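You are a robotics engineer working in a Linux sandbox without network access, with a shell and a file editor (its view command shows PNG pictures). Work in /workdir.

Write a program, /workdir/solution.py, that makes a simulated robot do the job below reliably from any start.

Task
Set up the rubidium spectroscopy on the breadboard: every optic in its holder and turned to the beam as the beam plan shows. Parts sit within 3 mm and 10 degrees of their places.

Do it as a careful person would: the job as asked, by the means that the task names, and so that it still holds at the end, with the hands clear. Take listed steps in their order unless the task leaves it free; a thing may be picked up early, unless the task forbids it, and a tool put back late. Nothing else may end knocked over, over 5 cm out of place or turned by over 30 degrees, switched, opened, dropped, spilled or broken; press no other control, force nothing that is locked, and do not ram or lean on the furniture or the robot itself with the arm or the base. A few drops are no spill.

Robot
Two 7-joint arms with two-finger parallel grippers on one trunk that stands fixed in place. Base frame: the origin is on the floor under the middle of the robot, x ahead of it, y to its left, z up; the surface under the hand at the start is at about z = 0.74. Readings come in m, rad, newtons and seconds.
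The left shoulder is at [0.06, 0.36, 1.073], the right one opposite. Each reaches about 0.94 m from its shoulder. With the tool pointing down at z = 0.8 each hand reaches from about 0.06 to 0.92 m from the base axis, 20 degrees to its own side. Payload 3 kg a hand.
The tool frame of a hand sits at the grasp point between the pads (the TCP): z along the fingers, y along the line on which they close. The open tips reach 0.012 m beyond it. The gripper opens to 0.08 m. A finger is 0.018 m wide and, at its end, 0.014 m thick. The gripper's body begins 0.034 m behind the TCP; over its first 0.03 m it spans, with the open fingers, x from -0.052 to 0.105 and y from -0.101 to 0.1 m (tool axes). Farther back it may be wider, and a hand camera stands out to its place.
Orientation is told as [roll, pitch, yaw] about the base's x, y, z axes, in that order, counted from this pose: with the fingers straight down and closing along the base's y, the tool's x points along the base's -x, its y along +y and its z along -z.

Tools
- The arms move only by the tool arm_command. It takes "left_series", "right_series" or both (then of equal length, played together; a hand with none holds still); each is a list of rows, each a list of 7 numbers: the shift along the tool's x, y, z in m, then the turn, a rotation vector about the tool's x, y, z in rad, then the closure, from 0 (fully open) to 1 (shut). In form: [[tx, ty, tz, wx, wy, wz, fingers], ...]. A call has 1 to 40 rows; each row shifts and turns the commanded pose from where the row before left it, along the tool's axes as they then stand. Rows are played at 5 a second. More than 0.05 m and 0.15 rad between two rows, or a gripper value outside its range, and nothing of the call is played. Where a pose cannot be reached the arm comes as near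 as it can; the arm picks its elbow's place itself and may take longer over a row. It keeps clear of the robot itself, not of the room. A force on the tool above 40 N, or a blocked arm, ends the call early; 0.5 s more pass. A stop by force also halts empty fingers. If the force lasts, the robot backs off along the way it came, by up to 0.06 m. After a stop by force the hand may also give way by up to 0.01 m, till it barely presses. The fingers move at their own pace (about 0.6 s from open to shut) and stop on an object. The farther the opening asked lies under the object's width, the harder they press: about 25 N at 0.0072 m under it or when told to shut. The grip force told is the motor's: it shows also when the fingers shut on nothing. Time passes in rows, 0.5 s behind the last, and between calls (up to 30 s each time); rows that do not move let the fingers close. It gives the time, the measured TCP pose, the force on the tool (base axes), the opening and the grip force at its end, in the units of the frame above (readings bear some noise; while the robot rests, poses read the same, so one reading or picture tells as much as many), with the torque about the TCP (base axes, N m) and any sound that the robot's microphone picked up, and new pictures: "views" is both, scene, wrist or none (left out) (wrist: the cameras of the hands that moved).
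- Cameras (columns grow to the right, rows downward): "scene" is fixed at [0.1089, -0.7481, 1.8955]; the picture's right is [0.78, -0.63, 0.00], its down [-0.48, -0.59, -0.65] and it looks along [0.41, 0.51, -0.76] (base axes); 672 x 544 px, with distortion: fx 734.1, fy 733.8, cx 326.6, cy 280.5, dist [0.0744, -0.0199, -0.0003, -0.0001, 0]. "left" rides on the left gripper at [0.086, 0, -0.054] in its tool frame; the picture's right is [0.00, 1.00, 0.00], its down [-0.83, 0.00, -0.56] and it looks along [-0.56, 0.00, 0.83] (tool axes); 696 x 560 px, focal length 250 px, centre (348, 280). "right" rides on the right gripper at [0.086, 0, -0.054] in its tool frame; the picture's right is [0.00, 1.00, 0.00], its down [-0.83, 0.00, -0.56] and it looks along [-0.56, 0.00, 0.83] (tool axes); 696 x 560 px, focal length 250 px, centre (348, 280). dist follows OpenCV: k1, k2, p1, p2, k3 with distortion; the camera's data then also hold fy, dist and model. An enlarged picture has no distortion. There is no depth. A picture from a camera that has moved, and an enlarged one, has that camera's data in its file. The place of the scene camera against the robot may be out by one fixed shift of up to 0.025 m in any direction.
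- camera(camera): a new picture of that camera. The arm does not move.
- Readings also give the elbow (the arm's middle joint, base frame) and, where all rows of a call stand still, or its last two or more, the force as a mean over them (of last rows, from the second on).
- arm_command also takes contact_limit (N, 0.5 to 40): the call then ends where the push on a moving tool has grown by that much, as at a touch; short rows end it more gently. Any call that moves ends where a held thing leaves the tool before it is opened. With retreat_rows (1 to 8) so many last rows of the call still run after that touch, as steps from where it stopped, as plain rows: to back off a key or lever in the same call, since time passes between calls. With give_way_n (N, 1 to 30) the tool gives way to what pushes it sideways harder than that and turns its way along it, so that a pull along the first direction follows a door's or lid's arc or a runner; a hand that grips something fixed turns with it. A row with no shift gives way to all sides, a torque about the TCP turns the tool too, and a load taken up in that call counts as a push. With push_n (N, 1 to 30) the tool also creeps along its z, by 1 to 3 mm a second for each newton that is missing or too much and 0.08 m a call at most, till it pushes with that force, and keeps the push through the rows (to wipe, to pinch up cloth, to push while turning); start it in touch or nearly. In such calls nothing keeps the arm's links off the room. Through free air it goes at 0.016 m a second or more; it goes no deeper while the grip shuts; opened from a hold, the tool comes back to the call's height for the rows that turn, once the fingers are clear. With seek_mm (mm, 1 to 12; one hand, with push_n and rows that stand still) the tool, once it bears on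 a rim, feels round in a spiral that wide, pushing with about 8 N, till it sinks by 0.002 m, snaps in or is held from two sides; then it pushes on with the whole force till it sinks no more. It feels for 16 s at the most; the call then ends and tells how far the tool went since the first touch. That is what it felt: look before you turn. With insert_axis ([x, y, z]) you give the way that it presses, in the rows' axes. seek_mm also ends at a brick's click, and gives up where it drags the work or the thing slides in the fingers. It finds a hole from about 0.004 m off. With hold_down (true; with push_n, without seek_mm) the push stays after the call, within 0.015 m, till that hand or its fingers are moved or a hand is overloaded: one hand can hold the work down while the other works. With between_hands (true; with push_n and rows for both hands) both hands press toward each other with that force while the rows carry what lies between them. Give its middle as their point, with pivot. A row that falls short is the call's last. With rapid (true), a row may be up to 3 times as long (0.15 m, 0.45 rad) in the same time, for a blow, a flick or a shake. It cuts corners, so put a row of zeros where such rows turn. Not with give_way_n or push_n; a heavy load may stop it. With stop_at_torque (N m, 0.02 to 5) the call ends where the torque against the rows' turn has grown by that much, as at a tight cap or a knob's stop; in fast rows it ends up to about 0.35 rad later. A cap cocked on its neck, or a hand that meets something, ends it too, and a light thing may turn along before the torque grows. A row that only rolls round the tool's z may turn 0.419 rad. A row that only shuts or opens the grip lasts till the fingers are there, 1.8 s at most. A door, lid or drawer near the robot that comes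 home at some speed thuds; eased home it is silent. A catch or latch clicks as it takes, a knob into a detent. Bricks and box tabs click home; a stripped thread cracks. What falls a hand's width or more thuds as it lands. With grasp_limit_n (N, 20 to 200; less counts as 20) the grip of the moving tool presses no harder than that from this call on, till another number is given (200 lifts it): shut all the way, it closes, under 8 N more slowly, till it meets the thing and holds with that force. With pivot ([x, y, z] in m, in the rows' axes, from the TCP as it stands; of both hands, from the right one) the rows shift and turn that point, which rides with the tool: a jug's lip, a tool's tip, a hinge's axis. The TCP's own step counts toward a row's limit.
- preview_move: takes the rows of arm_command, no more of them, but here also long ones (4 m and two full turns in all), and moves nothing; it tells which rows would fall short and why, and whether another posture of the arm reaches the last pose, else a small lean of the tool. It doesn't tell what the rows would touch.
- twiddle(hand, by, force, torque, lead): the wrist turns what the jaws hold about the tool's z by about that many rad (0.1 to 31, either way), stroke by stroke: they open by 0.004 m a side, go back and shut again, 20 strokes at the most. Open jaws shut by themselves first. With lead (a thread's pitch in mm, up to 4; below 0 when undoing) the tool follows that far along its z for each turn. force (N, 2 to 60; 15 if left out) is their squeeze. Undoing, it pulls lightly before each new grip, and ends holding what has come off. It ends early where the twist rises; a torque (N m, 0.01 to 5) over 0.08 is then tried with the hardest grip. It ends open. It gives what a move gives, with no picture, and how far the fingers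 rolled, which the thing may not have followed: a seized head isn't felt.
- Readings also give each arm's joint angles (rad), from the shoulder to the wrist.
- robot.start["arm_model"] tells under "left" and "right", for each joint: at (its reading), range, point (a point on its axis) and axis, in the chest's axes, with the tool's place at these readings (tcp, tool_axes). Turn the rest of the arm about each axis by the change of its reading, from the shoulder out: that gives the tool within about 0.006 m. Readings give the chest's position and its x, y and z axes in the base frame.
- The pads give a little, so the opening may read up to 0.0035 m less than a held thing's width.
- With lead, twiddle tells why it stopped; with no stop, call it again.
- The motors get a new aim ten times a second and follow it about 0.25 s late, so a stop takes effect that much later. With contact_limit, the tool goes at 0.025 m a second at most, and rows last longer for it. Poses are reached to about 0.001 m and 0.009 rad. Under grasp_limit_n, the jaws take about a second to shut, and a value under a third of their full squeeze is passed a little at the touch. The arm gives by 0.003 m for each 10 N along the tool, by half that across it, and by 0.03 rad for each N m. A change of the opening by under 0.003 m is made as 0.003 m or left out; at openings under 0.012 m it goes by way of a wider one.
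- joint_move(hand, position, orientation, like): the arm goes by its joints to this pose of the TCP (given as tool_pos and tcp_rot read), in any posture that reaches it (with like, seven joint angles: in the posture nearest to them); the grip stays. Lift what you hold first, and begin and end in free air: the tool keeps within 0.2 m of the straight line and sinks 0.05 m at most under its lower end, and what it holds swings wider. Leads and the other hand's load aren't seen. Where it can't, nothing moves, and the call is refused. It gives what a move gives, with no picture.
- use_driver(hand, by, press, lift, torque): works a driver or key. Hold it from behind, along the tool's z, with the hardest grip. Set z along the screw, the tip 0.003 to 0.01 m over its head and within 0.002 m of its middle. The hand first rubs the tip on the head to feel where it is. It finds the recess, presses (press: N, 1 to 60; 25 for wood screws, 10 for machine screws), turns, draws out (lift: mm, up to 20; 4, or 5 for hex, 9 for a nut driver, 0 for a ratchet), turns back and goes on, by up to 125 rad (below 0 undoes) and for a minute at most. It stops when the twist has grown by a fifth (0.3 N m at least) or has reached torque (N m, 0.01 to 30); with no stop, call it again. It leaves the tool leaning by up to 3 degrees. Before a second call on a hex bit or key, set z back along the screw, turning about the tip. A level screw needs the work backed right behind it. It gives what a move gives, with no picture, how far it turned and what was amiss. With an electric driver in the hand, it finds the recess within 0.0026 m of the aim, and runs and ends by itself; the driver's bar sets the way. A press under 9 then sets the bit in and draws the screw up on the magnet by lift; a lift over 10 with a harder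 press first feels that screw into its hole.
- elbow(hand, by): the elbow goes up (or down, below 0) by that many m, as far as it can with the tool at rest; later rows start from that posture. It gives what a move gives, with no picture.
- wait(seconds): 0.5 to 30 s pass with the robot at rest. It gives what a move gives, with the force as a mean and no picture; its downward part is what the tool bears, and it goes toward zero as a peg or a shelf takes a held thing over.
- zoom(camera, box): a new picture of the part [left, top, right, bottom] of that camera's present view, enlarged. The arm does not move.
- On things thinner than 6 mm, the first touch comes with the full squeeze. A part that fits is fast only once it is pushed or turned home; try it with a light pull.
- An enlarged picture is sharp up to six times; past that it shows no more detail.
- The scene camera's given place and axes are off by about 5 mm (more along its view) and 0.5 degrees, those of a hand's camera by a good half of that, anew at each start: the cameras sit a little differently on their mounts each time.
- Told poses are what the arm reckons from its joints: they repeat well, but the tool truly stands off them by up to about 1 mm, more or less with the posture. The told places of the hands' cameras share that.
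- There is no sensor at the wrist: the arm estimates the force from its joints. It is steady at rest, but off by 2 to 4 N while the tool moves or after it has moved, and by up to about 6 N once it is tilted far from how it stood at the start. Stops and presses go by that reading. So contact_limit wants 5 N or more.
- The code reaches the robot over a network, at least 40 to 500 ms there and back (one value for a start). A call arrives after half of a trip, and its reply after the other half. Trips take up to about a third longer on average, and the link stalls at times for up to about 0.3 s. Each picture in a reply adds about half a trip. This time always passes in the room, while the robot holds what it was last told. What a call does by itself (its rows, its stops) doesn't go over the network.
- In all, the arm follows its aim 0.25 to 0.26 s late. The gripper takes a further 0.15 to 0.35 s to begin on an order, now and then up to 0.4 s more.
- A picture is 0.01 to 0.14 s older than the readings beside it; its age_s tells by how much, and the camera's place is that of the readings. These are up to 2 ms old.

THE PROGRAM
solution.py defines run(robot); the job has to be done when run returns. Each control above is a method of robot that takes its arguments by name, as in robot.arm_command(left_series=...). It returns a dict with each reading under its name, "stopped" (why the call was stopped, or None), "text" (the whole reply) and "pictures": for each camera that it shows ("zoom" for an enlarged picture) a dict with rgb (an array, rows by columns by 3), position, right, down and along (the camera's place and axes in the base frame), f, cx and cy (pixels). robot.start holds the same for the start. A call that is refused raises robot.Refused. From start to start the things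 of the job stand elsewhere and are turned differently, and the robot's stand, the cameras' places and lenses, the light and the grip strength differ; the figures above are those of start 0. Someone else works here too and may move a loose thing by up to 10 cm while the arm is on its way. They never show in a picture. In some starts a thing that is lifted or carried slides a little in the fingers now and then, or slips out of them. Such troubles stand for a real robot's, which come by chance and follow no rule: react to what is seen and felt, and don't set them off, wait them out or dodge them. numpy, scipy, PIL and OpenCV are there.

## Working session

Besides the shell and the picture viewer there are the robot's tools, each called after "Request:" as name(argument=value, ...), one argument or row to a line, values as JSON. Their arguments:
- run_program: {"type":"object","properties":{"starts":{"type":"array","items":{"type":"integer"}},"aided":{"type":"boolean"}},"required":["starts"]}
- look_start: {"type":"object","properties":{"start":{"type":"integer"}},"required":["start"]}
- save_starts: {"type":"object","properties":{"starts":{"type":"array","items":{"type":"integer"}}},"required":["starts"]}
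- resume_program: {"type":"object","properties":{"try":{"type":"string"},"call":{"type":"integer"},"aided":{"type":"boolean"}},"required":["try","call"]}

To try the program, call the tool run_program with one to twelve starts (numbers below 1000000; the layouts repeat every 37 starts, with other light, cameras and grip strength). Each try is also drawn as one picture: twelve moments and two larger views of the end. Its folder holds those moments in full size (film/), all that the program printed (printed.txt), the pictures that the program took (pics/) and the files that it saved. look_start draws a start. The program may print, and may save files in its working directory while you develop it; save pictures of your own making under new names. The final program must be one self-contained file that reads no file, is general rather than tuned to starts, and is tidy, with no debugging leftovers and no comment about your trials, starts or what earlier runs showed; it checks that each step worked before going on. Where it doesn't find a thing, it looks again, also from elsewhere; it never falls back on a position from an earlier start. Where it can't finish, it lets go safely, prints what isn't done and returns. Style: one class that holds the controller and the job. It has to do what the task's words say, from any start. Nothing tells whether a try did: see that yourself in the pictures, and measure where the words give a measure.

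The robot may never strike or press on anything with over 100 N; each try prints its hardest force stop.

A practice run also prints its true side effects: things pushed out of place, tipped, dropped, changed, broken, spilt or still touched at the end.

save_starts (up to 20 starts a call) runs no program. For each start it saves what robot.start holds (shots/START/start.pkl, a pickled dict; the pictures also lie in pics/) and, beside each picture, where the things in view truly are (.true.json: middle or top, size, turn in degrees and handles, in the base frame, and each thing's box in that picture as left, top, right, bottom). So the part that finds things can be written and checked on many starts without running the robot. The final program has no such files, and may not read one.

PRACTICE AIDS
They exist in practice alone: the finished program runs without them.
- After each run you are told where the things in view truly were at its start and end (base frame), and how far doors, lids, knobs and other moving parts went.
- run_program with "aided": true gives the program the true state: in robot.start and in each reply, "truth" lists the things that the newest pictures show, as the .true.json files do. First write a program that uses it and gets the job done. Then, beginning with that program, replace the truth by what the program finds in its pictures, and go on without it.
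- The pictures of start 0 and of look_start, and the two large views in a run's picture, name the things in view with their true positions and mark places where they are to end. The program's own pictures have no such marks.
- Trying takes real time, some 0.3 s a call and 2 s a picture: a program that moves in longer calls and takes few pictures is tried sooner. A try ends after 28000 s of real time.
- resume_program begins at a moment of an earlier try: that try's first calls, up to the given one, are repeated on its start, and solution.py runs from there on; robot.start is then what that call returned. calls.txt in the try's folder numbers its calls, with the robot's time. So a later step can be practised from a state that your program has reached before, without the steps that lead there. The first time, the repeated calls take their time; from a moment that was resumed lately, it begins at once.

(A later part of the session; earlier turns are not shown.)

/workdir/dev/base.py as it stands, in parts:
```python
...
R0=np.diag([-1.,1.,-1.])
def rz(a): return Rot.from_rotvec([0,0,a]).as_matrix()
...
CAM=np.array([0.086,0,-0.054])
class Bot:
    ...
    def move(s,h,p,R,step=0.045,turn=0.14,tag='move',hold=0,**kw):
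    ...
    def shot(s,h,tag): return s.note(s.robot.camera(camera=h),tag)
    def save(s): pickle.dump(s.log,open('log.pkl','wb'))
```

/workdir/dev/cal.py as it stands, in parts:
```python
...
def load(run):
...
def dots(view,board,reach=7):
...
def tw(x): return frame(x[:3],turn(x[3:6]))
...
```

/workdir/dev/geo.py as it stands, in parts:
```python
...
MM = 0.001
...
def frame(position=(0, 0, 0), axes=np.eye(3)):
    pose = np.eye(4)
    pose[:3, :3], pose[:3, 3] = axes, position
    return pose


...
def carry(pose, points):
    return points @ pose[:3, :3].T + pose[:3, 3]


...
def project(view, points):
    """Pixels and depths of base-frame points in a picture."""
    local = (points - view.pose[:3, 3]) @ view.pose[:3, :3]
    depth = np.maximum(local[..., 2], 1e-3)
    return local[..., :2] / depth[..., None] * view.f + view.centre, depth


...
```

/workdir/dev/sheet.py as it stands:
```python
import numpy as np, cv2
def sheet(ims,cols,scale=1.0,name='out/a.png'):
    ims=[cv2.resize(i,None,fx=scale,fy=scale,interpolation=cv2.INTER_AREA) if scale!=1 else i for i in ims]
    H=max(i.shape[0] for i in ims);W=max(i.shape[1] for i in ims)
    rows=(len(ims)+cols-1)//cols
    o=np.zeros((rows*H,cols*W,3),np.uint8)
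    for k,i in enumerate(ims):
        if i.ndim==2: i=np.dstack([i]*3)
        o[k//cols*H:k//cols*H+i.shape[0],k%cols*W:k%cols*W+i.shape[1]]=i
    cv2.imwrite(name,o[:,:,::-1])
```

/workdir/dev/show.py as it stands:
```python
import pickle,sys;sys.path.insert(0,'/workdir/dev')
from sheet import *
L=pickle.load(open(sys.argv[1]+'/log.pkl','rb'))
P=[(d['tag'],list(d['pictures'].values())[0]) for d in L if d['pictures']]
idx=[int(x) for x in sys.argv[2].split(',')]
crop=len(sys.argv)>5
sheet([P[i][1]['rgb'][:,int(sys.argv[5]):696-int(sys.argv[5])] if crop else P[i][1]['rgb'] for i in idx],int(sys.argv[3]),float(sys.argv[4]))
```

```bash
cd /workdir; sed -n 2,26p runs/006_start0/printed.txt | cut -c1-130; grep -E '^(\(|hov)' runs/006_start0/printed.txt | cut -c1-120 | sed 's/right \[[^]]*\]//'; cat > dev/m9.py <<'EOF'
import sys; sys.path.insert(0,'dev')
from cal import *
V=load('006_start0'); B=frame([0.6353,-0.0392,0.753])
for v in V[:8]:
    v.pose=v.told@tw(np.array([0.2,1.7,-1.1,0.1,-0.4,-2.6])*1e-3)
    d=dots(v,B,4); px,dep=project(v,carry(B,d[:,:3])); e=(px-d[:,3:])*dep[:,None]/v.f/MM
    print(v.tag,np.median(e,0).round(2),v.told[:3,3])
EOF
python3 dev/m9.py; python3 dev/show.py runs/006_start0 8,9,10,23 4 0.7
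```

```text
move right [ 0.62 -0.04  0.98] err mm [ 0.  -2.   0.9] rad 0.0 F [0.0, -0.8, -1.0] gap 0.0801 t 6.2
[[0.6199, -0.0418, 0.9807], [0.0, 0.0, 0.0], [0.1, -0.8, -1.1], 0.0801, 8.0, None]
move right [ 0.62 -0.19  0.98] err mm [ 0.1 -0.6  0.4] rad 0.0 F [1.1, 1.0, -1.2] gap 0.0801 t 10.6
[[0.6202, -0.1906, 0.9805], [0.0, 0.0, 0.0], [1.1, 0.9, -1.4], 0.0801, 12.5, None]
move right [ 0.62 -0.04  0.98] err mm [-0.3 -0.2 -0.5] rad 0.0 F [-0.4, -0.6, 0.1] gap 0.0801 t 14.5
[[0.6195, -0.0404, 0.9795], [0.0, 0.0, 0.0], [-0.5, -0.6, 0.2], 0.0801, 16.3, None]
move right [ 0.62 -0.19  0.98] err mm [-0.2 -0.7 -0.3] rad 0.0 F [-0.7, 0.3, -0.9] gap 0.0801 t 18.6
[[0.6198, -0.1906, 0.9797], [0.0, 0.0, 0.0], [-0.8, 0.4, -1.0], 0.0801, 20.4, None]
[[0.6198, -0.1906, 0.9797], [0.0, 0.0, 0.0]]
[[0.6198, -0.1906, 0.9797], [0.0, 0.0, 0.0]]
[[0.6198, -0.1906, 0.9797], [0.0, 0.0, 0.0]]
[[0.6181, -0.1907, 0.9799], [0.0, 0.0, 0.0]]
[[0.6182, -0.1906, 0.9799], [0.0, 0.0, 0.0]]
[[0.6182, -0.1906, 0.9799], [0.0, 0.0, 0.0]]
[[0.6182, -0.1906, 0.9799], [0.0, 0.0, 0.0]]
[[0.6182, -0.1906, 0.9799], [0.0, 0.0, 0.0]]
[[0.6182, -0.1906, 0.9799], [0.0, 0.0, 0.0]]
[[0.619, -0.1908, 0.9801], [0.0, 0.0, 0.0]]
[[0.6191, -0.1907, 0.9802], [0.0, 0.0, 0.0]]
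[[0.6191, -0.1907, 0.9802], [0.0, 0.0, 0.0]]
move right [ 0.701 -0.132  0.9  ] err mm [0.9 0.3 0. ] rad 0.008 F [0.4, -0.6, 0.0] gap 0.0519 t 31.9
move right [ 0.701 -0.132  0.813] err mm [ 1.  -0.5  0. ] rad 0.0054 F [0.0, 0.5, 0.2] gap 0.0519 t 33.7
[[0.7021, -0.1324, 0.8132], [0.0, 0.004, -0.367], [0.0, 0.5, 0.0], 0.0369, 35.5, None] 25.1
move right [ 0.701 -0.132  0.9  ] err mm [ 0.6  0.4 -0.3] rad 0.004 F [-0.2, -0.2, -0.5] gap 0.0369 t 36.9
move right [ 0.7303 -0.0392  0.9   ] err mm [ 0.5  0.2 -0.1] rad 0.0062 F [-0.5, -1.0, -0.5] gap 0.0369 t 38.3
hov  err mm [ 0.3  0.  -0.3] rad 0.0071 F [1.2, -0.6, 0.1] gap 0.0369 t 39.8
(0, 0)  err mm [ 0.7 -0.2  2.1] rad 0.0071 F [0.6, -3.5, 3.9] gap 0.0369 t 42.4
hov  err mm [0.  0.5 0.6] rad 0.0064 F [0.7, 0.4, -0.8] gap 0.0369 t 45.1
(0, 1)  err mm [ 0.8 -1.1  2.1] rad 0.0071 F [0.2, -1.9, 1.5] gap 0.0369 t 48.0
hov  err mm [-0.2 -0.4 -0.3] rad 0.0067 F [-0.1, -0.4, 0.2] gap 0.0369 t 50.7
(0, 2)  err mm [ 0.6 -0.2 25.5] rad 0.0067 F [-0.1, -0.9, 1.2] gap 0.0369 t 52.7
hov  err mm [ 0.5 -0.   0.6] rad 0.0045 F [-0.7, 0.3, -0.7] gap 0.0369 t 54.9
(0, 3)  err mm [ 0.9 -0.1 25.9] rad 0.0045 F [-0.1, -0.3, -0.1] gap 0.0369 t 56.8
hov  err mm [ 0.8 -0.1  0.3] rad 0.0092 F [0.1, -0.5, -0.7] gap 0.0369 t 59.1
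(0, -1)  err mm [0.7 0.2 2. ] rad 0.0079 F [0.0, 0.7, 1.9] gap 0.0369 t 62.0
hov  err mm [-0.3  0.3 -0.1] rad 0.0035 F [-0.5, -0.9, -0.5] gap 0.0369 t 64.7
(0, -2)  err mm [0.3 1.2 1.9] rad 0.0071 F [2.5, 1.9, 0.6] gap 0.0369 t 67.6
hov  err mm [0.2 0.4 0.1] rad 0.0058 F [0.3, -0.1, -0.8] gap 0.0369 t 70.5
(0, -3)  err mm [0.3 1.7 1.8] rad 0.0066 F [-0.6, 3.6, 1.9] gap 0.0369 t 73.4
hov  err mm [-0.1  0.3  0.4] rad 0.005 F [1.6, -1.2, 0.5] gap 0.0369 t 76.1
(1, 0)  err mm [ 0.1 -0.1  1.7] rad 0.005 F [-1.4, -1.8, 4.5] gap 0.0369 t 78.7
hov  err mm [-0.3  0.6  0.6] rad 0.0036 F [0.0, -1.3, -1.1] gap 0.0369 t 81.4
(2, 0)  err mm [ 0.3 -0.2 23.4] rad 0.003 F [-0.3, -0.3, -1.0] gap 0.0369 t 83.3
hov  err mm [-0.4  0.1  0.5] rad 0.0077 F [0.2, -1.3, -0.5] gap 0.0369 t 85.6
(3, 0)  err mm [-0.5 -0.1  1.9] rad 0.0079 F [-3.9, -2.3, 4.5] gap 0.0369 t 88.2
hov  err mm [0.5 0.  1. ] rad 0.0064 F [1.2, 1.1, -0.1] gap 0.0369 t 90.9
(-1, 0)  err mm [ 1.1 -0.1  1.7] rad 0.0088 F [0.3, -0.7, 1.2] gap 0.0369 t 93.9
hov  err mm [-0.1  0.2  0.2] rad 0.0084 F [0.8, -0.8, -0.9] gap 0.0369 t 96.6
(-2, 0)  err mm [ 1.1 -0.3  1.8] rad 0.0079 F [1.1, -2.4, 3.5] gap 0.0369 t 99.2
hov  err mm [0.5 0.3 0.5] rad 0.0054 F [1.0, -1.0, 0.4] gap 0.0369 t 101.9
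(-3, 0)  err mm [1.9 0.  3.7] rad 0.0073 F [1.6, -1.5, 6.3] gap 0.0369 t 104.5
('settle', 0) [0.25 0.26] [ 0.5334 -0.0414  1.0354]
('settled', 0) [0.24 0.17] [ 0.5333 -0.0413  1.0353]
('settle', 1) [-0.   -0.08] [ 0.5336 -0.1902  1.035 ]
('settled', 1) [ 0.01 -0.03] [ 0.5336 -0.1902  1.0351]
('settle', 2) [0.1  0.01] [ 0.5332 -0.0397  1.0342]
('settled', 2) [ 0.02 -0.03] [ 0.5332 -0.0398  1.0342]
('settle', 3) [0.09 0.18] [ 0.5331 -0.1901  1.0342]
('settled', 3) [0.07 0.21] [ 0.5331 -0.19    1.0342]
```

View /workdir/out/a.png

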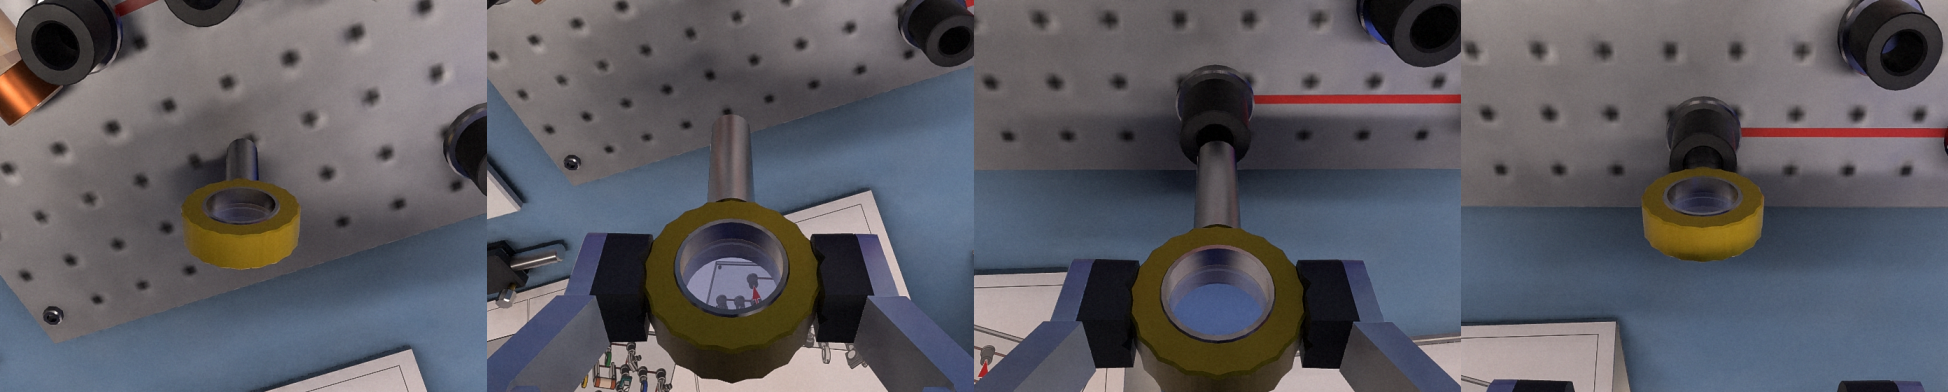

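```bash
cd /workdir; df -h . | tail -1
cat dev/base.py > solution.py; cat >> solution.py <<'EOF'
import cv2
def run(robot):
    b=Bot(robot)
    T=[t for t in robot.start['truth'] if t['name']=='post stand']
    # coarse board from red lines
    xs=np.arange(0.3,1.0,0.002); ys=np.arange(-0.5,0.5,0.002); acc=0
    G=np.stack([*np.meshgrid(xs,ys,indexing='ij'),np.full((len(xs),len(ys)),0.753)],-1)
    for h in('left','right'):
        p=robot.start['pictures'][h]; v=(G-p['position'])@np.array([p['right'],p['down'],p['along']]).T
        uv=(v[...,:2]/v[...,2:]*p['f']+[p['cx'],p['cy']]-0.5).astype(np.float32); c=p['rgb'].astype(np.float32)
        red=np.clip((c[...,0]-c[...,1:].max(2))/(c[...,0]+10),0,0.4); m=cv2.remap(red,uv,None,1); acc=acc+cv2.GaussianBlur(m,(0,0),1.2)-cv2.GaussianBlur(m,(0,0),4)
    best=[]
    for a in np.radians(np.arange(-20,21,1)):
        t=np.zeros((201,221),np.float32)
        for s in(((95,0),(95,185)),((95,185),(0,185)),((0,185),(0,-185)),((55,65),(-78,65)),((-78,65),(-78,-105))):
            q=[(rz(a)[:2,:2]@np.array(e)/2+[100,110])[::-1] for e in s]; cv2.line(t,*[tuple(np.round(e).astype(int)) for e in q],1,1)
        r=cv2.filter2D(acc.astype(np.float32),-1,t); i,j=np.unravel_index(r.argmax(),r.shape); best.append((r.max(),xs[i],ys[j],a))
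    _,bx,by,a=max(best); print('board',max(best),[t['centre'] for t in T])
    b.log.append({'board':(bx,by,a),'truth':robot.start['truth'],'pictures':{}})
    try:
        b.move('left',[0.35,0.6,1.15],R0)
        for h,s in(('right',-1),('left',1)):
            for dx,dy,yaw in((-0.22,0.42,0),(-0.22,0.12,0),(0,0.12,0),(0,0.10,80),(0,0.42,0),(0,0.52,-80),(0,0.24,-80)):
                R=rz(np.radians(s*yaw))@R0
                b.move(h,np.array([bx+dx,by+s*dy,1.02])-R@CAM,R,hold=1); b.shot(h,'survey')
            b.move(h,[0.35,0.6*s,1.15],R0)
    finally:
        for d in b.log:
            for p in d['pictures'].values(): p['rgb']=cv2.imencode('.png',p['rgb'])[1]
        b.save(); print('.'*2500)
EOF
```

```text
/dev/vda        252G  1.8G   80G   3% /
```

Request:
run_program(
  starts=[0,1,2,3,4,5,6,7,8,9,10,11],
  aided=true,
)

```text
start 0: the program ran to its end; ended at 48 s after 31 calls; force stops 0; side effects: none; picture: runs/007_start0/film.png
truly, at the start (base frame, m): rubidium vapour cell middle [0.618, -0.202, 0.765], turned -168.0 degrees; blue waveplate middle [0.727, 0.22, 0.789], turned -108.0 degrees; mirror mount middle [0.592, -0.071, 0.791], turned 155.0 degrees; orange photodiode middle [0.577, 0.192, 0.785], turned 51.0 degrees; white iris middle [0.653, 0.404, 0.778], turned -11.0 degrees; mirror mount middle [0.546, 0.39, 0.778], turned 7.0 degrees; purple filter holder middle [0.576, 0.063, 0.79], turned -21.0 degrees; splitter cube middle [0.517, 0.195, 0.773], turned 30.0 degrees; green lens holder middle [0.646, -0.292, 0.778], turned -101.0 degrees; mirror mount middle [0.498, -0.033, 0.778], turned 33.0 degrees; red beam collimator middle [0.696, -0.479, 0.776], turned 78.0 degrees; yellow waveplate middle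 [0.701, -0.132, 0.791], turned -111.0 degrees; mirror mount middle [0.82, -0.348, 0.757], turned -2.0 degrees; beam dump middle [0.503, -0.174, 0.774], turned 97.0 degrees; post stand middle [0.599, 0.276, 0.755], turned -95.0 degrees; post stand middle [0.628, -0.372, 0.755], turned -92.0 degrees
truly, at the end (base frame, m): rubidium vapour cell middle [0.618, -0.202, 0.765], turned -168.0 degrees; blue waveplate middle [0.727, 0.22, 0.789], turned -108.0 degrees; mirror mount middle [0.592, -0.071, 0.791], turned 155.0 degrees; orange photodiode middle [0.577, 0.192, 0.785], turned 51.0 degrees; white iris middle [0.653, 0.404, 0.778], turned -11.0 degrees; mirror mount middle [0.546, 0.39, 0.778], turned 7.0 degrees; purple filter holder middle [0.576, 0.063, 0.79], turned -21.0 degrees; splitter cube middle [0.517, 0.195, 0.773], turned 30.0 degrees; green lens holder middle [0.646, -0.292, 0.778], turned -101.0 degrees; mirror mount middle [0.498, -0.033, 0.778], turned 33.0 degrees; red beam collimator middle [0.696, -0.479, 0.776], turned 78.0 degrees; yellow waveplate middle [0.701, -0.132, 0.791], turned -111.0 degrees; mirror mount middle [0.82, -0.348, 0.757], turned -2.0 degrees; beam dump middle [0.503, -0.174, 0.774], turned 97.0 degrees
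................................................................................................................................................................................................................................................................................................................................................................................................................................................................................................................................................................................................................................................................................................................................................................................................................................................................................................................................................................................................................................................................................................................................................................................................................................................................................................................................................................................................................................................................................................................................................................................................................................................................................................................................................................................................................................................................................................................................................................................................................................................................................................................................................................................................................................................................................................................................................................................................................................................................................................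...................................................................................................

start 1: the program ran to its end; ended at 54 s after 31 calls; force stops 0; side effects: none; picture: runs/007_start1/film.png
truly, at the start (base frame, m): rubidium vapour cell middle [0.674, -0.133, 0.765], turned -39.0 degrees; blue waveplate middle [0.574, 0.171, 0.789], turned -37.0 degrees; mirror mount middle [0.553, 0.058, 0.791], turned -49.0 degrees; orange photodiode middle [0.448, -0.022, 0.785], turned -150.0 degrees; white iris middle [0.624, -0.008, 0.791], turned 39.0 degrees; mirror mount middle [0.66, 0.051, 0.791], turned 57.0 degrees; purple filter holder middle [0.529, -0.013, 0.79], turned -96.0 degrees; splitter cube middle [0.435, 0.114, 0.773], turned -121.0 degrees; green lens holder middle [0.473, -0.263, 0.791], turned 107.0 degrees; mirror mount middle [0.756, -0.34, 0.778], turned 23.0 degrees; red beam collimator middle [0.384, -0.466, 0.776], turned 152.0 degrees; yellow waveplate middle [0.611, -0.547, 0.778], turned 45.0 degrees; mirror mount middle [0.58, -0.234, 0.791], turned -22.0 degrees; beam dump middle [0.608, -0.386, 0.785], turned -148.0 degrees; post stand middle [0.554, 0.233, 0.755], turned -95.0 degrees; post stand middle [0.556, -0.444, 0.755], turned -91.0 degrees
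truly, at the end (base frame, m): rubidium vapour cell middle [0.674, -0.133, 0.765], turned -39.0 degrees; blue waveplate middle [0.574, 0.171, 0.789], turned -37.0 degrees; mirror mount middle [0.553, 0.058, 0.791], turned -49.0 degrees; orange photodiode middle [0.448, -0.022, 0.785], turned -150.0 degrees; white iris middle [0.624, -0.008, 0.791], turned 39.0 degrees; mirror mount middle [0.66, 0.051, 0.791], turned 57.0 degrees; purple filter holder middle [0.529, -0.013, 0.79], turned -96.0 degrees; splitter cube middle [0.435, 0.114, 0.773], turned -121.0 degrees; green lens holder middle [0.473, -0.263, 0.791], turned 107.0 degrees; mirror mount middle [0.756, -0.34, 0.778], turned 23.0 degrees; red beam collimator middle [0.384, -0.466, 0.776], turned 152.0 degrees; yellow waveplate middle [0.611, -0.547, 0.778], turned 45.0 degrees; mirror mount middle [0.58, -0.234, 0.791], turned -22.0 degrees; beam dump middle [0.608, -0.386, 0.785], turned -148.0 degrees
........................................................................................................................................................................................................................................................................................................................................................................................................................................................................................................................................................................................................................................................................................................................................................................................................................................................................................................................................................................................................................................................................................................................................................................................................................................................................................................................................................................................................................................................................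...........................................................................................................................................................................................................................................................................................................................................................................................................................................................................................................................................................................................................................................................................................................................................................................................................................................................................................................................................................................................................................................................................................................................

start 2: the program ran to its end; ended at 45 s after 31 calls; force stops 0; side effects: none; picture: runs/007_start2/film.png
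truly, at the start (base frame, m): rubidium vapour cell middle [0.412, -0.481, 0.752], turned 122.0 degrees; blue waveplate middle [0.519, 0.415, 0.778], turned -179.0 degrees; mirror mount middle [0.653, 0.121, 0.791], turned -39.0 degrees; orange photodiode middle [0.412, 0.155, 0.785], turned -39.0 degrees; white iris middle [0.616, 0.041, 0.791], turned -173.0 degrees; mirror mount middle [0.56, 0.115, 0.791], turned 75.0 degrees; purple filter holder middle [0.619, -0.091, 0.79], turned 83.0 degrees; splitter cube middle [0.727, 0.186, 0.773], turned 171.0 degrees; green lens holder middle [0.649, -0.245, 0.791], turned 34.0 degrees; mirror mount middle [0.577, -0.201, 0.791], turned -114.0 degrees; red beam collimator middle [0.59, -0.497, 0.776], turned 63.0 degrees; yellow waveplate middle [0.625, -0.005, 0.791], turned -176.0 degrees; mirror mount middle [0.748, -0.258, 0.778], turned -138.0 degrees; beam dump middle [0.42, -0.391, 0.785], turned 22.0 degrees; post stand middle [0.575, 0.282, 0.755], turned -90.0 degrees; post stand middle [0.557, -0.363, 0.755], turned -90.0 degrees
truly, at the end (base frame, m): rubidium vapour cell middle [0.412, -0.481, 0.752], turned 122.0 degrees; blue waveplate middle [0.519, 0.415, 0.778], turned -179.0 degrees; mirror mount middle [0.653, 0.121, 0.791], turned -39.0 degrees; orange photodiode middle [0.412, 0.155, 0.785], turned -39.0 degrees; white iris middle [0.616, 0.041, 0.791], turned -173.0 degrees; mirror mount middle [0.56, 0.115, 0.791], turned 75.0 degrees; purple filter holder middle [0.619, -0.091, 0.79], turned 83.0 degrees; splitter cube middle [0.727, 0.186, 0.773], turned 171.0 degrees; green lens holder middle [0.649, -0.245, 0.791], turned 34.0 degrees; mirror mount middle [0.577, -0.201, 0.791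], turned -114.0 degrees; red beam collimator middle [0.59, -0.497, 0.776], turned 63.0 degrees; yellow waveplate middle [0.625, -0.005, 0.791], turned -176.0 degrees; mirror mount middle [0.748, -0.258, 0.778], turned -138.0 degrees; beam dump middle [0.42, -0.391, 0.785], turned 22.0 degrees
.........................................................................................................................................................................................................................................................................................................................................................................................................................................................................................................................................................................................................................................................................................................................................................................................................................................................................................................................................................................................................................................................................................................................................................................................................................................................................................................................................................................................................................................................................................................................................................................................................................................................................................................................................................................................................................................................................................................................................................................................................................................................................................................................................................................................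..........................................................................................................................................................................................................................................................................................................................................................................................................

start 3: the program ran to its end; ended at 46 s after 31 calls; force stops 0; side effects: none; picture: runs/007_start3/film.png
truly, at the start (base frame, m): rubidium vapour cell middle [0.653, -0.298, 0.765], turned 100.0 degrees; blue waveplate middle [0.575, 0.321, 0.778], turned -5.0 degrees; mirror mount middle [0.707, -0.025, 0.791], turned 88.0 degrees; orange photodiode middle [0.725, 0.2, 0.767], turned -17.0 degrees; white iris middle [0.777, 0.144, 0.778], turned -69.0 degrees; mirror mount middle [0.787, 0.202, 0.789], turned -22.0 degrees; purple filter holder middle [0.759, 0.034, 0.79], turned 148.0 degrees; splitter cube middle [0.846, 0.058, 0.773], turned -152.0 degrees; green lens holder middle [0.675, -0.096, 0.791], turned -68.0 degrees; mirror mount middle [0.704, -0.162, 0.791], turned 66.0 degrees; red beam collimator middle [0.603, -0.168, 0.789], turned 60.0 degrees; yellow waveplate middle [0.577, -0.529, 0.789], turned -109.0 degrees; mirror mount middle [0.834, -0.203, 0.778], turned 23.0 degrees; beam dump middle [0.759, -0.165, 0.787], turned 7.0 degrees; post stand middle [0.645, 0.225, 0.755], turned -91.0 degrees; post stand middle [0.692, -0.454, 0.755], turned -74.0 degrees
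truly, at the end (base frame, m): rubidium vapour cell middle [0.653, -0.298, 0.765], turned 100.0 degrees; blue waveplate middle [0.575, 0.321, 0.778], turned -5.0 degrees; mirror mount middle [0.707, -0.025, 0.791], turned 88.0 degrees; orange photodiode middle [0.725, 0.2, 0.767], turned -17.0 degrees; white iris middle [0.777, 0.144, 0.778], turned -69.0 degrees; mirror mount middle [0.787, 0.202, 0.789], turned -22.0 degrees; purple filter holder middle [0.759, 0.034, 0.79], turned 148.0 degrees; splitter cube middle [0.846, 0.058, 0.773], turned -152.0 degrees; green lens holder middle [0.675, -0.096, 0.791], turned -68.0 degrees; mirror mount middle [0.704, -0.162, 0.791], turned 66.0 degrees; red beam collimator middle [0.603, -0.168, 0.789], turned 60.0 degrees; yellow waveplate middle [0.577, -0.529, 0.789], turned -109.0 degrees; mirror mount middle [0.834, -0.203, 0.778], turned 23.0 degrees; beam dump middle [0.759, -0.165, 0.787], turned 7.0 degrees
.............................................................................................................................................................................................................................................................................................................................................................................................................................................................................................................................................................................................................................................................................................................................................................................................................................................................................................................................................................................................................................................................................................................................................................................................................................................................................................................................................................................................................................................................................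......................................................................................................................................................................................................................................................................................................................................................................................................................................................................................................................................................................................................................................................................................................................................................................................................................................................................................................................................................................................................................................................................................................................

start 4: the program ran to its end; ended at 50 s after 31 calls; force stops 0; side effects: none; picture: runs/007_start4/film.png
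truly, at the start (base frame, m): rubidium vapour cell middle [0.522, -0.099, 0.752], turned -48.0 degrees; blue waveplate middle [0.771, 0.415, 0.789], turned 162.0 degrees; mirror mount middle [0.658, 0.293, 0.791], turned 14.0 degrees; orange photodiode middle [0.787, 0.564, 0.785], turned -16.0 degrees; white iris middle [0.611, 0.55, 0.778], turned 68.0 degrees; mirror mount middle [0.635, 0.224, 0.791], turned -168.0 degrees; purple filter holder middle [0.858, 0.532, 0.777], turned 25.0 degrees; splitter cube middle [0.783, 0.318, 0.786], turned 147.0 degrees; green lens holder middle [0.61, 0.151, 0.791], turned 65.0 degrees; mirror mount middle [0.805, -0.31, 0.789], turned 105.0 degrees; red beam collimator middle [0.642, 0.039, 0.789], turned -149.0 degrees; yellow waveplate middle [0.505, -0.324, 0.778], turned -136.0 degrees; mirror mount middle [0.698, -0.107, 0.791], turned -126.0 degrees; beam dump middle [0.835, 0.07, 0.774], turned 168.0 degrees; post stand middle [0.722, -0.24, 0.755], turned -100.0 degrees; post stand middle [0.688, 0.432, 0.755], turned -91.0 degrees
truly, at the end (base frame, m): rubidium vapour cell middle [0.522, -0.099, 0.752], turned -48.0 degrees; blue waveplate middle [0.771, 0.415, 0.789], turned 162.0 degrees; mirror mount middle [0.658, 0.293, 0.791], turned 14.0 degrees; orange photodiode middle [0.787, 0.564, 0.785], turned -16.0 degrees; white iris middle [0.611, 0.55, 0.778], turned 68.0 degrees; mirror mount middle [0.635, 0.224, 0.791], turned -168.0 degrees; purple filter holder middle [0.858, 0.532, 0.777], turned 25.0 degrees; splitter cube middle [0.783, 0.318, 0.786], turned 147.0 degrees; green lens holder middle [0.61, 0.151, 0.791], turned 65.0 degrees; mirror mount middle [0.805, -0.31, 0.789], turned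 105.0 degrees; red beam collimator middle [0.642, 0.039, 0.789], turned -149.0 degrees; yellow waveplate middle [0.505, -0.324, 0.778], turned -136.0 degrees; mirror mount middle [0.698, -0.107, 0.791], turned -126.0 degrees; beam dump middle [0.835, 0.07, 0.774], turned 168.0 degrees
.................................................................................................................................................................................................................................................................................................................................................................................................................................................................................................................................................................................................................................................................................................................................................................................................................................................................................................................................................................................................................................................................................................................................................................................................................................................................................................................................................................................................................................................................................................................................................................................................................................................................................................................................................................................................................................................................................................................................................................................................................................................................................................................................................................................................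..................................................................................................................................................................................................................................................................................................................................................................................................

start 5: the program ran to its end; ended at 46 s after 31 calls; force stops 0; side effects: none; picture: runs/007_start5/film.png
truly, at the start (base frame, m): rubidium vapour cell middle [0.825, -0.342, 0.752], turned -160.0 degrees; blue waveplate middle [0.666, 0.255, 0.791], turned -161.0 degrees; mirror mount middle [0.602, 0.191, 0.778], turned -39.0 degrees; orange photodiode middle [0.764, 0.515, 0.785], turned -165.0 degrees; white iris middle [0.617, 0.483, 0.778], turned -121.0 degrees; mirror mount middle [0.815, 0.204, 0.791], turned -144.0 degrees; purple filter holder middle [0.694, 0.068, 0.79], turned 12.0 degrees; splitter cube middle [0.891, 0.204, 0.773], turned -101.0 degrees; green lens holder middle [0.717, -0.186, 0.778], turned 81.0 degrees; mirror mount middle [0.766, -0.122, 0.791], turned -133.0 degrees; red beam collimator middle [0.761, -0.011, 0.789], turned 66.0 degrees; yellow waveplate middle [0.603, -0.134, 0.778], turned 21.0 degrees; mirror mount middle [0.806, 0.052, 0.791], turned -60.0 degrees; beam dump middle [0.739, -0.398, 0.774], turned -140.0 degrees; post stand middle [0.755, -0.268, 0.755], turned -79.0 degrees; post stand middle [0.725, 0.382, 0.755], turned -90.0 degrees
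truly, at the end (base frame, m): rubidium vapour cell middle [0.825, -0.342, 0.752], turned -160.0 degrees; blue waveplate middle [0.666, 0.255, 0.791], turned -161.0 degrees; mirror mount middle [0.602, 0.191, 0.778], turned -39.0 degrees; orange photodiode middle [0.764, 0.515, 0.785], turned -165.0 degrees; white iris middle [0.617, 0.483, 0.778], turned -121.0 degrees; mirror mount middle [0.815, 0.204, 0.791], turned -144.0 degrees; purple filter holder middle [0.694, 0.068, 0.79], turned 12.0 degrees; splitter cube middle [0.891, 0.204, 0.773], turned -101.0 degrees; green lens holder middle [0.717, -0.186, 0.778], turned 81.0 degrees; mirror mount middle [0.766, -0.122, 0.791], turned -133.0 degrees; red beam collimator middle [0.761, -0.011, 0.789], turned 66.0 degrees; yellow waveplate middle [0.603, -0.134, 0.778], turned 21.0 degrees; mirror mount middle [0.806, 0.052, 0.791], turned -60.0 degrees; beam dump middle [0.739, -0.398, 0.774], turned -140.0 degrees
....................................................................................................................................................................................................................................................................................................................................................................................................................................................................................................................................................................................................................................................................................................................................................................................................................................................................................................................................................................................................................................................................................................................................................................................................................................................................................................................................................................................................................................................................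...............................................................................................................................................................................................................................................................................................................................................................................................................................................................................................................................................................................................................................................................................................................................................................................................................................................................................................................................................................................................................................................................................................................................

start 6: the program ran to its end; ended at 52 s after 31 calls; force stops 0; side effects: none; picture: runs/007_start6/film.png
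truly, at the start (base frame, m): rubidium vapour cell middle [0.552, 0.022, 0.765], turned -70.0 degrees; blue waveplate middle [0.509, 0.504, 0.789], turned -43.0 degrees; mirror mount middle [0.599, 0.553, 0.778], turned 94.0 degrees; orange photodiode middle [0.659, 0.352, 0.756], turned -80.0 degrees; white iris middle [0.45, 0.241, 0.778], turned -120.0 degrees; mirror mount middle [0.701, 0.429, 0.789], turned -116.0 degrees; purple filter holder middle [0.56, 0.478, 0.788], turned -88.0 degrees; splitter cube middle [0.753, 0.187, 0.773], turned 168.0 degrees; green lens holder middle [0.413, 0.041, 0.746], turned -67.0 degrees; mirror mount middle [0.741, -0.077, 0.778], turned 28.0 degrees; red beam collimator middle [0.608, 0.109, 0.789], turned 138.0 degrees; yellow waveplate middle [0.547, -0.313, 0.778], turned 165.0 degrees; mirror mount middle [0.409, -0.228, 0.789], turned 31.0 degrees; beam dump middle [0.641, 0.008, 0.787], turned 43.0 degrees; post stand middle [0.579, 0.445, 0.755], turned -88.0 degrees; post stand middle [0.552, -0.202, 0.755], turned -87.0 degrees
truly, at the end (base frame, m): rubidium vapour cell middle [0.552, 0.022, 0.765], turned -70.0 degrees; blue waveplate middle [0.509, 0.504, 0.789], turned -43.0 degrees; mirror mount middle [0.599, 0.553, 0.778], turned 94.0 degrees; orange photodiode middle [0.659, 0.352, 0.756], turned -80.0 degrees; white iris middle [0.45, 0.241, 0.778], turned -120.0 degrees; mirror mount middle [0.701, 0.429, 0.789], turned -116.0 degrees; splitter cube middle [0.753, 0.187, 0.773], turned 168.0 degrees; green lens holder middle [0.413, 0.041, 0.746], turned -67.0 degrees; mirror mount middle [0.741, -0.077, 0.778], turned 28.0 degrees; red beam collimator middle [0.608, 0.109, 0.789], turned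 138.0 degrees; yellow waveplate middle [0.547, -0.313, 0.778], turned 165.0 degrees; mirror mount middle [0.409, -0.228, 0.789], turned 31.0 degrees; beam dump middle [0.641, 0.008, 0.787], turned 43.0 degrees
.............................................................................................................................................................................................................................................................................................................................................................................................................................................................................................................................................................................................................................................................................................................................................................................................................................................................................................................................................................................................................................................................................................................................................................................................................................................................................................................................................................................................................................................................................................................................................................................................................................................................................................................................................................................................................................................................................................................................................................................................................................................................................................................................................................................................................................................................................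......................................................................................................................................................................................................................................................................................................................

start 7: the program ran to its end; ended at 47 s after 31 calls; force stops 0; side effects: none; picture: runs/007_start7/film.png
truly, at the start (base frame, m): rubidium vapour cell middle [0.681, -0.102, 0.765], turned 176.0 degrees; blue waveplate middle [0.726, 0.471, 0.778], turned 48.0 degrees; mirror mount middle [0.707, 0.165, 0.791], turned 6.0 degrees; orange photodiode middle [0.505, 0.258, 0.785], turned -7.0 degrees; white iris middle [0.603, 0.187, 0.791], turned 137.0 degrees; mirror mount middle [0.772, 0.386, 0.778], turned 8.0 degrees; purple filter holder middle [0.626, 0.578, 0.746], turned 38.0 degrees; splitter cube middle [0.604, 0.352, 0.784], turned 13.0 degrees; green lens holder middle [0.6, -0.129, 0.791], turned -86.0 degrees; mirror mount middle [0.587, 0.078, 0.791], turned 157.0 degrees; red beam collimator middle [0.766, -0.305, 0.787], turned -94.0 degrees; yellow waveplate middle [0.449, -0.191, 0.778], turned -80.0 degrees; mirror mount middle [0.53, -0.055, 0.791], turned -129.0 degrees; beam dump middle [0.657, -0.055, 0.787], turned 114.0 degrees; post stand middle [0.606, 0.367, 0.755], turned -92.0 degrees; post stand middle [0.655, -0.305, 0.755], turned -98.0 degrees
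truly, at the end (base frame, m): rubidium vapour cell middle [0.681, -0.102, 0.765], turned 176.0 degrees; blue waveplate middle [0.726, 0.471, 0.778], turned 48.0 degrees; mirror mount middle [0.707, 0.165, 0.791], turned 6.0 degrees; orange photodiode middle [0.505, 0.258, 0.785], turned -7.0 degrees; white iris middle [0.603, 0.187, 0.791], turned 137.0 degrees; mirror mount middle [0.772, 0.386, 0.778], turned 8.0 degrees; purple filter holder middle [0.626, 0.578, 0.746], turned 38.0 degrees; splitter cube middle [0.604, 0.352, 0.784], turned 13.0 degrees; green lens holder middle [0.6, -0.129, 0.791], turned -86.0 degrees; mirror mount middle [0.587, 0.078, 0.791], turned 157.0 degrees; red beam collimator middle [0.766, -0.305, 0.787], turned -94.0 degrees; yellow waveplate middle [0.449, -0.191, 0.778], turned -80.0 degrees; mirror mount middle [0.53, -0.055, 0.791], turned -129.0 degrees; beam dump middle [0.657, -0.055, 0.787], turned 114.0 degrees
.................................................................................................................................................................................................................................................................................................................................................................................................................................................................................................................................................................................................................................................................................................................................................................................................................................................................................................................................................................................................................................................................................................................................................................................................................................................................................................................................................................................................................................................................................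..................................................................................................................................................................................................................................................................................................................................................................................................................................................................................................................................................................................................................................................................................................................................................................................................................................................................................................................................................................................................................................................................................................................

start 8: the program ran to its end; ended at 61 s after 31 calls; force stops 0; side effects: none; picture: runs/007_start8/film.png
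truly, at the start (base frame, m): rubidium vapour cell middle [0.838, -0.075, 0.76], turned 12.0 degrees; blue waveplate middle [0.641, 0.439, 0.746], turned 153.0 degrees; mirror mount middle [0.601, 0.063, 0.791], turned 94.0 degrees; orange photodiode middle [0.642, 0.2, 0.785], turned -72.0 degrees; white iris middle [0.592, 0.274, 0.789], turned -22.0 degrees; mirror mount middle [0.831, 0.12, 0.778], turned -153.0 degrees; purple filter holder middle [0.83, -0.019, 0.777], turned 109.0 degrees; splitter cube middle [0.71, 0.092, 0.786], turned -24.0 degrees; green lens holder middle [0.841, -0.261, 0.778], turned -55.0 degrees; mirror mount middle [0.526, -0.205, 0.778], turned -106.0 degrees; red beam collimator middle [0.63, -0.137, 0.789], turned -96.0 degrees; yellow waveplate middle [0.745, -0.148, 0.791], turned 116.0 degrees; mirror mount middle [0.511, -0.058, 0.778], turned -26.0 degrees; beam dump middle [0.634, -0.03, 0.787], turned -142.0 degrees; post stand middle [0.684, 0.314, 0.755], turned -95.0 degrees
truly, at the end (base frame, m): rubidium vapour cell middle [0.838, -0.075, 0.76], turned 12.0 degrees; blue waveplate middle [0.641, 0.439, 0.746], turned 153.0 degrees; mirror mount middle [0.601, 0.063, 0.791], turned 94.0 degrees; orange photodiode middle [0.642, 0.2, 0.785], turned -72.0 degrees; white iris middle [0.592, 0.274, 0.789], turned -22.0 degrees; mirror mount middle [0.831, 0.12, 0.778], turned -153.0 degrees; purple filter holder middle [0.83, -0.019, 0.777], turned 109.0 degrees; splitter cube middle [0.71, 0.092, 0.786], turned -24.0 degrees; green lens holder middle [0.841, -0.261, 0.778], turned -55.0 degrees; mirror mount middle [0.526, -0.205, 0.778], turned -106.0 degrees; red beam collimator middle [0.63, -0.137, 0.789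], turned -96.0 degrees; yellow waveplate middle [0.745, -0.148, 0.791], turned 116.0 degrees; mirror mount middle [0.511, -0.058, 0.778], turned -26.0 degrees; beam dump middle [0.634, -0.03, 0.787], turned -142.0 degrees
.................................................................................................................................................................................................................................................................................................................................................................................................................................................................................................................................................................................................................................................................................................................................................................................................................................................................................................................................................................................................................................................................................................................................................................................................................................................................................................................................................................................................................................................................................................................................................................................................................................................................................................................................................................................................................................................................................................................................................................................................................................................................................................................................................................................................................................................................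..................................................................................................................................................................................................................................................................................................................................

start 9: the program ran to its end; ended at 52 s after 31 calls; force stops 0; side effects: none; picture: runs/007_start9/film.png
truly, at the start (base frame, m): rubidium vapour cell middle [0.757, -0.239, 0.753], turned 54.0 degrees; blue waveplate middle [0.74, 0.35, 0.778], turned -89.0 degrees; mirror mount middle [0.659, 0.38, 0.778], turned 121.0 degrees; orange photodiode middle [0.442, 0.39, 0.785], turned -28.0 degrees; white iris middle [0.512, 0.408, 0.778], turned 41.0 degrees; mirror mount middle [0.555, 0.09, 0.791], turned -77.0 degrees; purple filter holder middle [0.401, 0.321, 0.777], turned -76.0 degrees; splitter cube middle [0.747, -0.004, 0.773], turned 62.0 degrees; green lens holder middle [0.457, -0.338, 0.778], turned -108.0 degrees; mirror mount middle [0.426, -0.252, 0.778], turned 27.0 degrees; red beam collimator middle [0.562, -0.151, 0.789], turned -139.0 degrees; yellow waveplate middle [0.69, -0.372, 0.789], turned 106.0 degrees; mirror mount middle [0.565, -0.357, 0.789], turned -67.0 degrees; beam dump middle [0.697, -0.074, 0.787], turned 89.0 degrees; post stand middle [0.575, 0.282, 0.755], turned -90.0 degrees; post stand middle [0.622, -0.367, 0.755], turned -81.0 degrees
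truly, at the end (base frame, m): rubidium vapour cell middle [0.757, -0.239, 0.753], turned 54.0 degrees; blue waveplate middle [0.74, 0.35, 0.778], turned -89.0 degrees; mirror mount middle [0.659, 0.38, 0.778], turned 121.0 degrees; orange photodiode middle [0.442, 0.39, 0.785], turned -28.0 degrees; white iris middle [0.512, 0.408, 0.778], turned 41.0 degrees; mirror mount middle [0.555, 0.09, 0.791], turned -77.0 degrees; purple filter holder middle [0.401, 0.321, 0.777], turned -76.0 degrees; splitter cube middle [0.747, -0.004, 0.773], turned 62.0 degrees; green lens holder middle [0.457, -0.338, 0.778], turned -108.0 degrees; mirror mount middle [0.426, -0.252, 0.778], turned 27.0 degrees; red beam collimator middle [0.562, -0.151, 0.789], turned -139.0 degrees; yellow waveplate middle [0.69, -0.372, 0.789], turned 106.0 degrees; mirror mount middle [0.565, -0.357, 0.789], turned -67.0 degrees; beam dump middle [0.697, -0.074, 0.787], turned 89.0 degrees
..............................................................................................................................................................................................................................................................................................................................................................................................................................................................................................................................................................................................................................................................................................................................................................................................................................................................................................................................................................................................................................................................................................................................................................................................................................................................................................................................................................................................................................................................................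.....................................................................................................................................................................................................................................................................................................................................................................................................................................................................................................................................................................................................................................................................................................................................................................................................................................................................................................................................................................................................................................................................................................................

start 10: the program ran to its end; ended at 47 s after 31 calls; force stops 0; side effects: none; picture: runs/007_start10/film.png
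truly, at the start (base frame, m): rubidium vapour cell middle [0.521, -0.13, 0.765], turned 57.0 degrees; blue waveplate middle [0.602, 0.067, 0.791], turned -127.0 degrees; mirror mount middle [0.454, -0.041, 0.778], turned -104.0 degrees; orange photodiode middle [0.776, 0.17, 0.785], turned 154.0 degrees; white iris middle [0.714, 0.265, 0.789], turned -177.0 degrees; mirror mount middle [0.507, 0.072, 0.778], turned -150.0 degrees; purple filter holder middle [0.604, 0.13, 0.79], turned -39.0 degrees; splitter cube middle [0.707, 0.072, 0.786], turned 133.0 degrees; green lens holder middle [0.705, -0.418, 0.778], turned -95.0 degrees; mirror mount middle [0.539, -0.214, 0.791], turned 125.0 degrees; red beam collimator middle [0.756, -0.41, 0.776], turned 169.0 degrees; yellow waveplate middle [0.462, -0.47, 0.778], turned 20.0 degrees; mirror mount middle [0.597, -0.493, 0.778], turned 46.0 degrees; beam dump middle [0.797, -0.327, 0.785], turned -156.0 degrees; post stand middle [0.679, -0.338, 0.755], turned -92.0 degrees; post stand middle [0.631, 0.33, 0.755], turned -101.0 degrees
truly, at the end (base frame, m): rubidium vapour cell middle [0.521, -0.13, 0.765], turned 57.0 degrees; blue waveplate middle [0.602, 0.067, 0.791], turned -127.0 degrees; mirror mount middle [0.454, -0.041, 0.778], turned -104.0 degrees; orange photodiode middle [0.776, 0.17, 0.785], turned 154.0 degrees; white iris middle [0.714, 0.265, 0.789], turned -177.0 degrees; mirror mount middle [0.507, 0.072, 0.778], turned -150.0 degrees; purple filter holder middle [0.604, 0.13, 0.79], turned -39.0 degrees; splitter cube middle [0.707, 0.072, 0.786], turned 133.0 degrees; green lens holder middle [0.705, -0.418, 0.778], turned -95.0 degrees; mirror mount middle [0.539, -0.214, 0.791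], turned 125.0 degrees; red beam collimator middle [0.756, -0.41, 0.776], turned 169.0 degrees; yellow waveplate middle [0.462, -0.47, 0.778], turned 20.0 degrees; mirror mount middle [0.597, -0.493, 0.778], turned 46.0 degrees; beam dump middle [0.797, -0.327, 0.785], turned -156.0 degrees
...........................................................................................................................................................................................................................................................................................................................................................................................................................................................................................................................................................................................................................................................................................................................................................................................................................................................................................................................................................................................................................................................................................................................................................................................................................................................................................................................................................................................................................................................................................................................................................................................................................................................................................................................................................................................................................................................................................................................................................................................................................................................................................................................................................................................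........................................................................................................................................................................................................................................................................................................................................................................................................

start 11: the program ran to its end; ended at 47 s after 31 calls; force stops 0; side effects: none; picture: runs/007_start11/film.png
truly, at the start (base frame, m): rubidium vapour cell middle [0.654, 0.03, 0.765], turned 71.0 degrees; blue waveplate middle [0.515, 0.152, 0.778], turned -109.0 degrees; mirror mount middle [0.527, 0.286, 0.778], turned -8.0 degrees; orange photodiode middle [0.866, 0.417, 0.785], turned -23.0 degrees; white iris middle [0.655, 0.45, 0.778], turned 169.0 degrees; mirror mount middle [0.76, 0.394, 0.789], turned -5.0 degrees; purple filter holder middle [0.738, 0.451, 0.777], turned -139.0 degrees; splitter cube middle [0.832, 0.286, 0.773], turned -23.0 degrees; green lens holder middle [0.649, -0.042, 0.791], turned -176.0 degrees; mirror mount middle [0.52, -0.394, 0.778], turned 177.0 degrees; red beam collimator middle [0.527, 0.071, 0.776], turned 173.0 degrees; yellow waveplate middle [0.576, -0.368, 0.778], turned -60.0 degrees; mirror mount middle [0.661, -0.321, 0.778], turned 95.0 degrees; beam dump middle [0.735, -0.105, 0.787], turned 99.0 degrees; post stand middle [0.7, -0.247, 0.755], turned -89.0 degrees; post stand middle [0.67, 0.371, 0.755], turned -90.0 degrees
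truly, at the end (base frame, m): rubidium vapour cell middle [0.654, 0.03, 0.765], turned 71.0 degrees; blue waveplate middle [0.515, 0.152, 0.778], turned -109.0 degrees; mirror mount middle [0.527, 0.286, 0.778], turned -8.0 degrees; orange photodiode middle [0.866, 0.417, 0.785], turned -23.0 degrees; white iris middle [0.655, 0.45, 0.778], turned 169.0 degrees; mirror mount middle [0.76, 0.394, 0.789], turned -5.0 degrees; purple filter holder middle [0.738, 0.451, 0.777], turned -139.0 degrees; splitter cube middle [0.832, 0.286, 0.773], turned -23.0 degrees; green lens holder middle [0.649, -0.042, 0.791], turned -176.0 degrees; mirror mount middle [0.52, -0.394, 0.778], turned 177.0 degrees; red beam collimator middle [0.527, 0.071, 0.776], turned 173.0 degrees; yellow waveplate middle [0.576, -0.368, 0.778], turned -60.0 degrees; mirror mount middle [0.661, -0.321, 0.778], turned 95.0 degrees; beam dump middle [0.735, -0.105, 0.787], turned 99.0 degrees
..............................................................................................................................................................................................................................................................................................................................................................................................................................................................................................................................................................................................................................................................................................................................................................................................................................................................................................................................................................................................................................................................................................................................................................................................................................................................................................................................................................................................................................................................................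.....................................................................................................................................................................................................................................................................................................................................................................................................................................................................................................................................................................................................................................................................................................................................................................................................................................................................................................................................................................................................................................................................................................................
```

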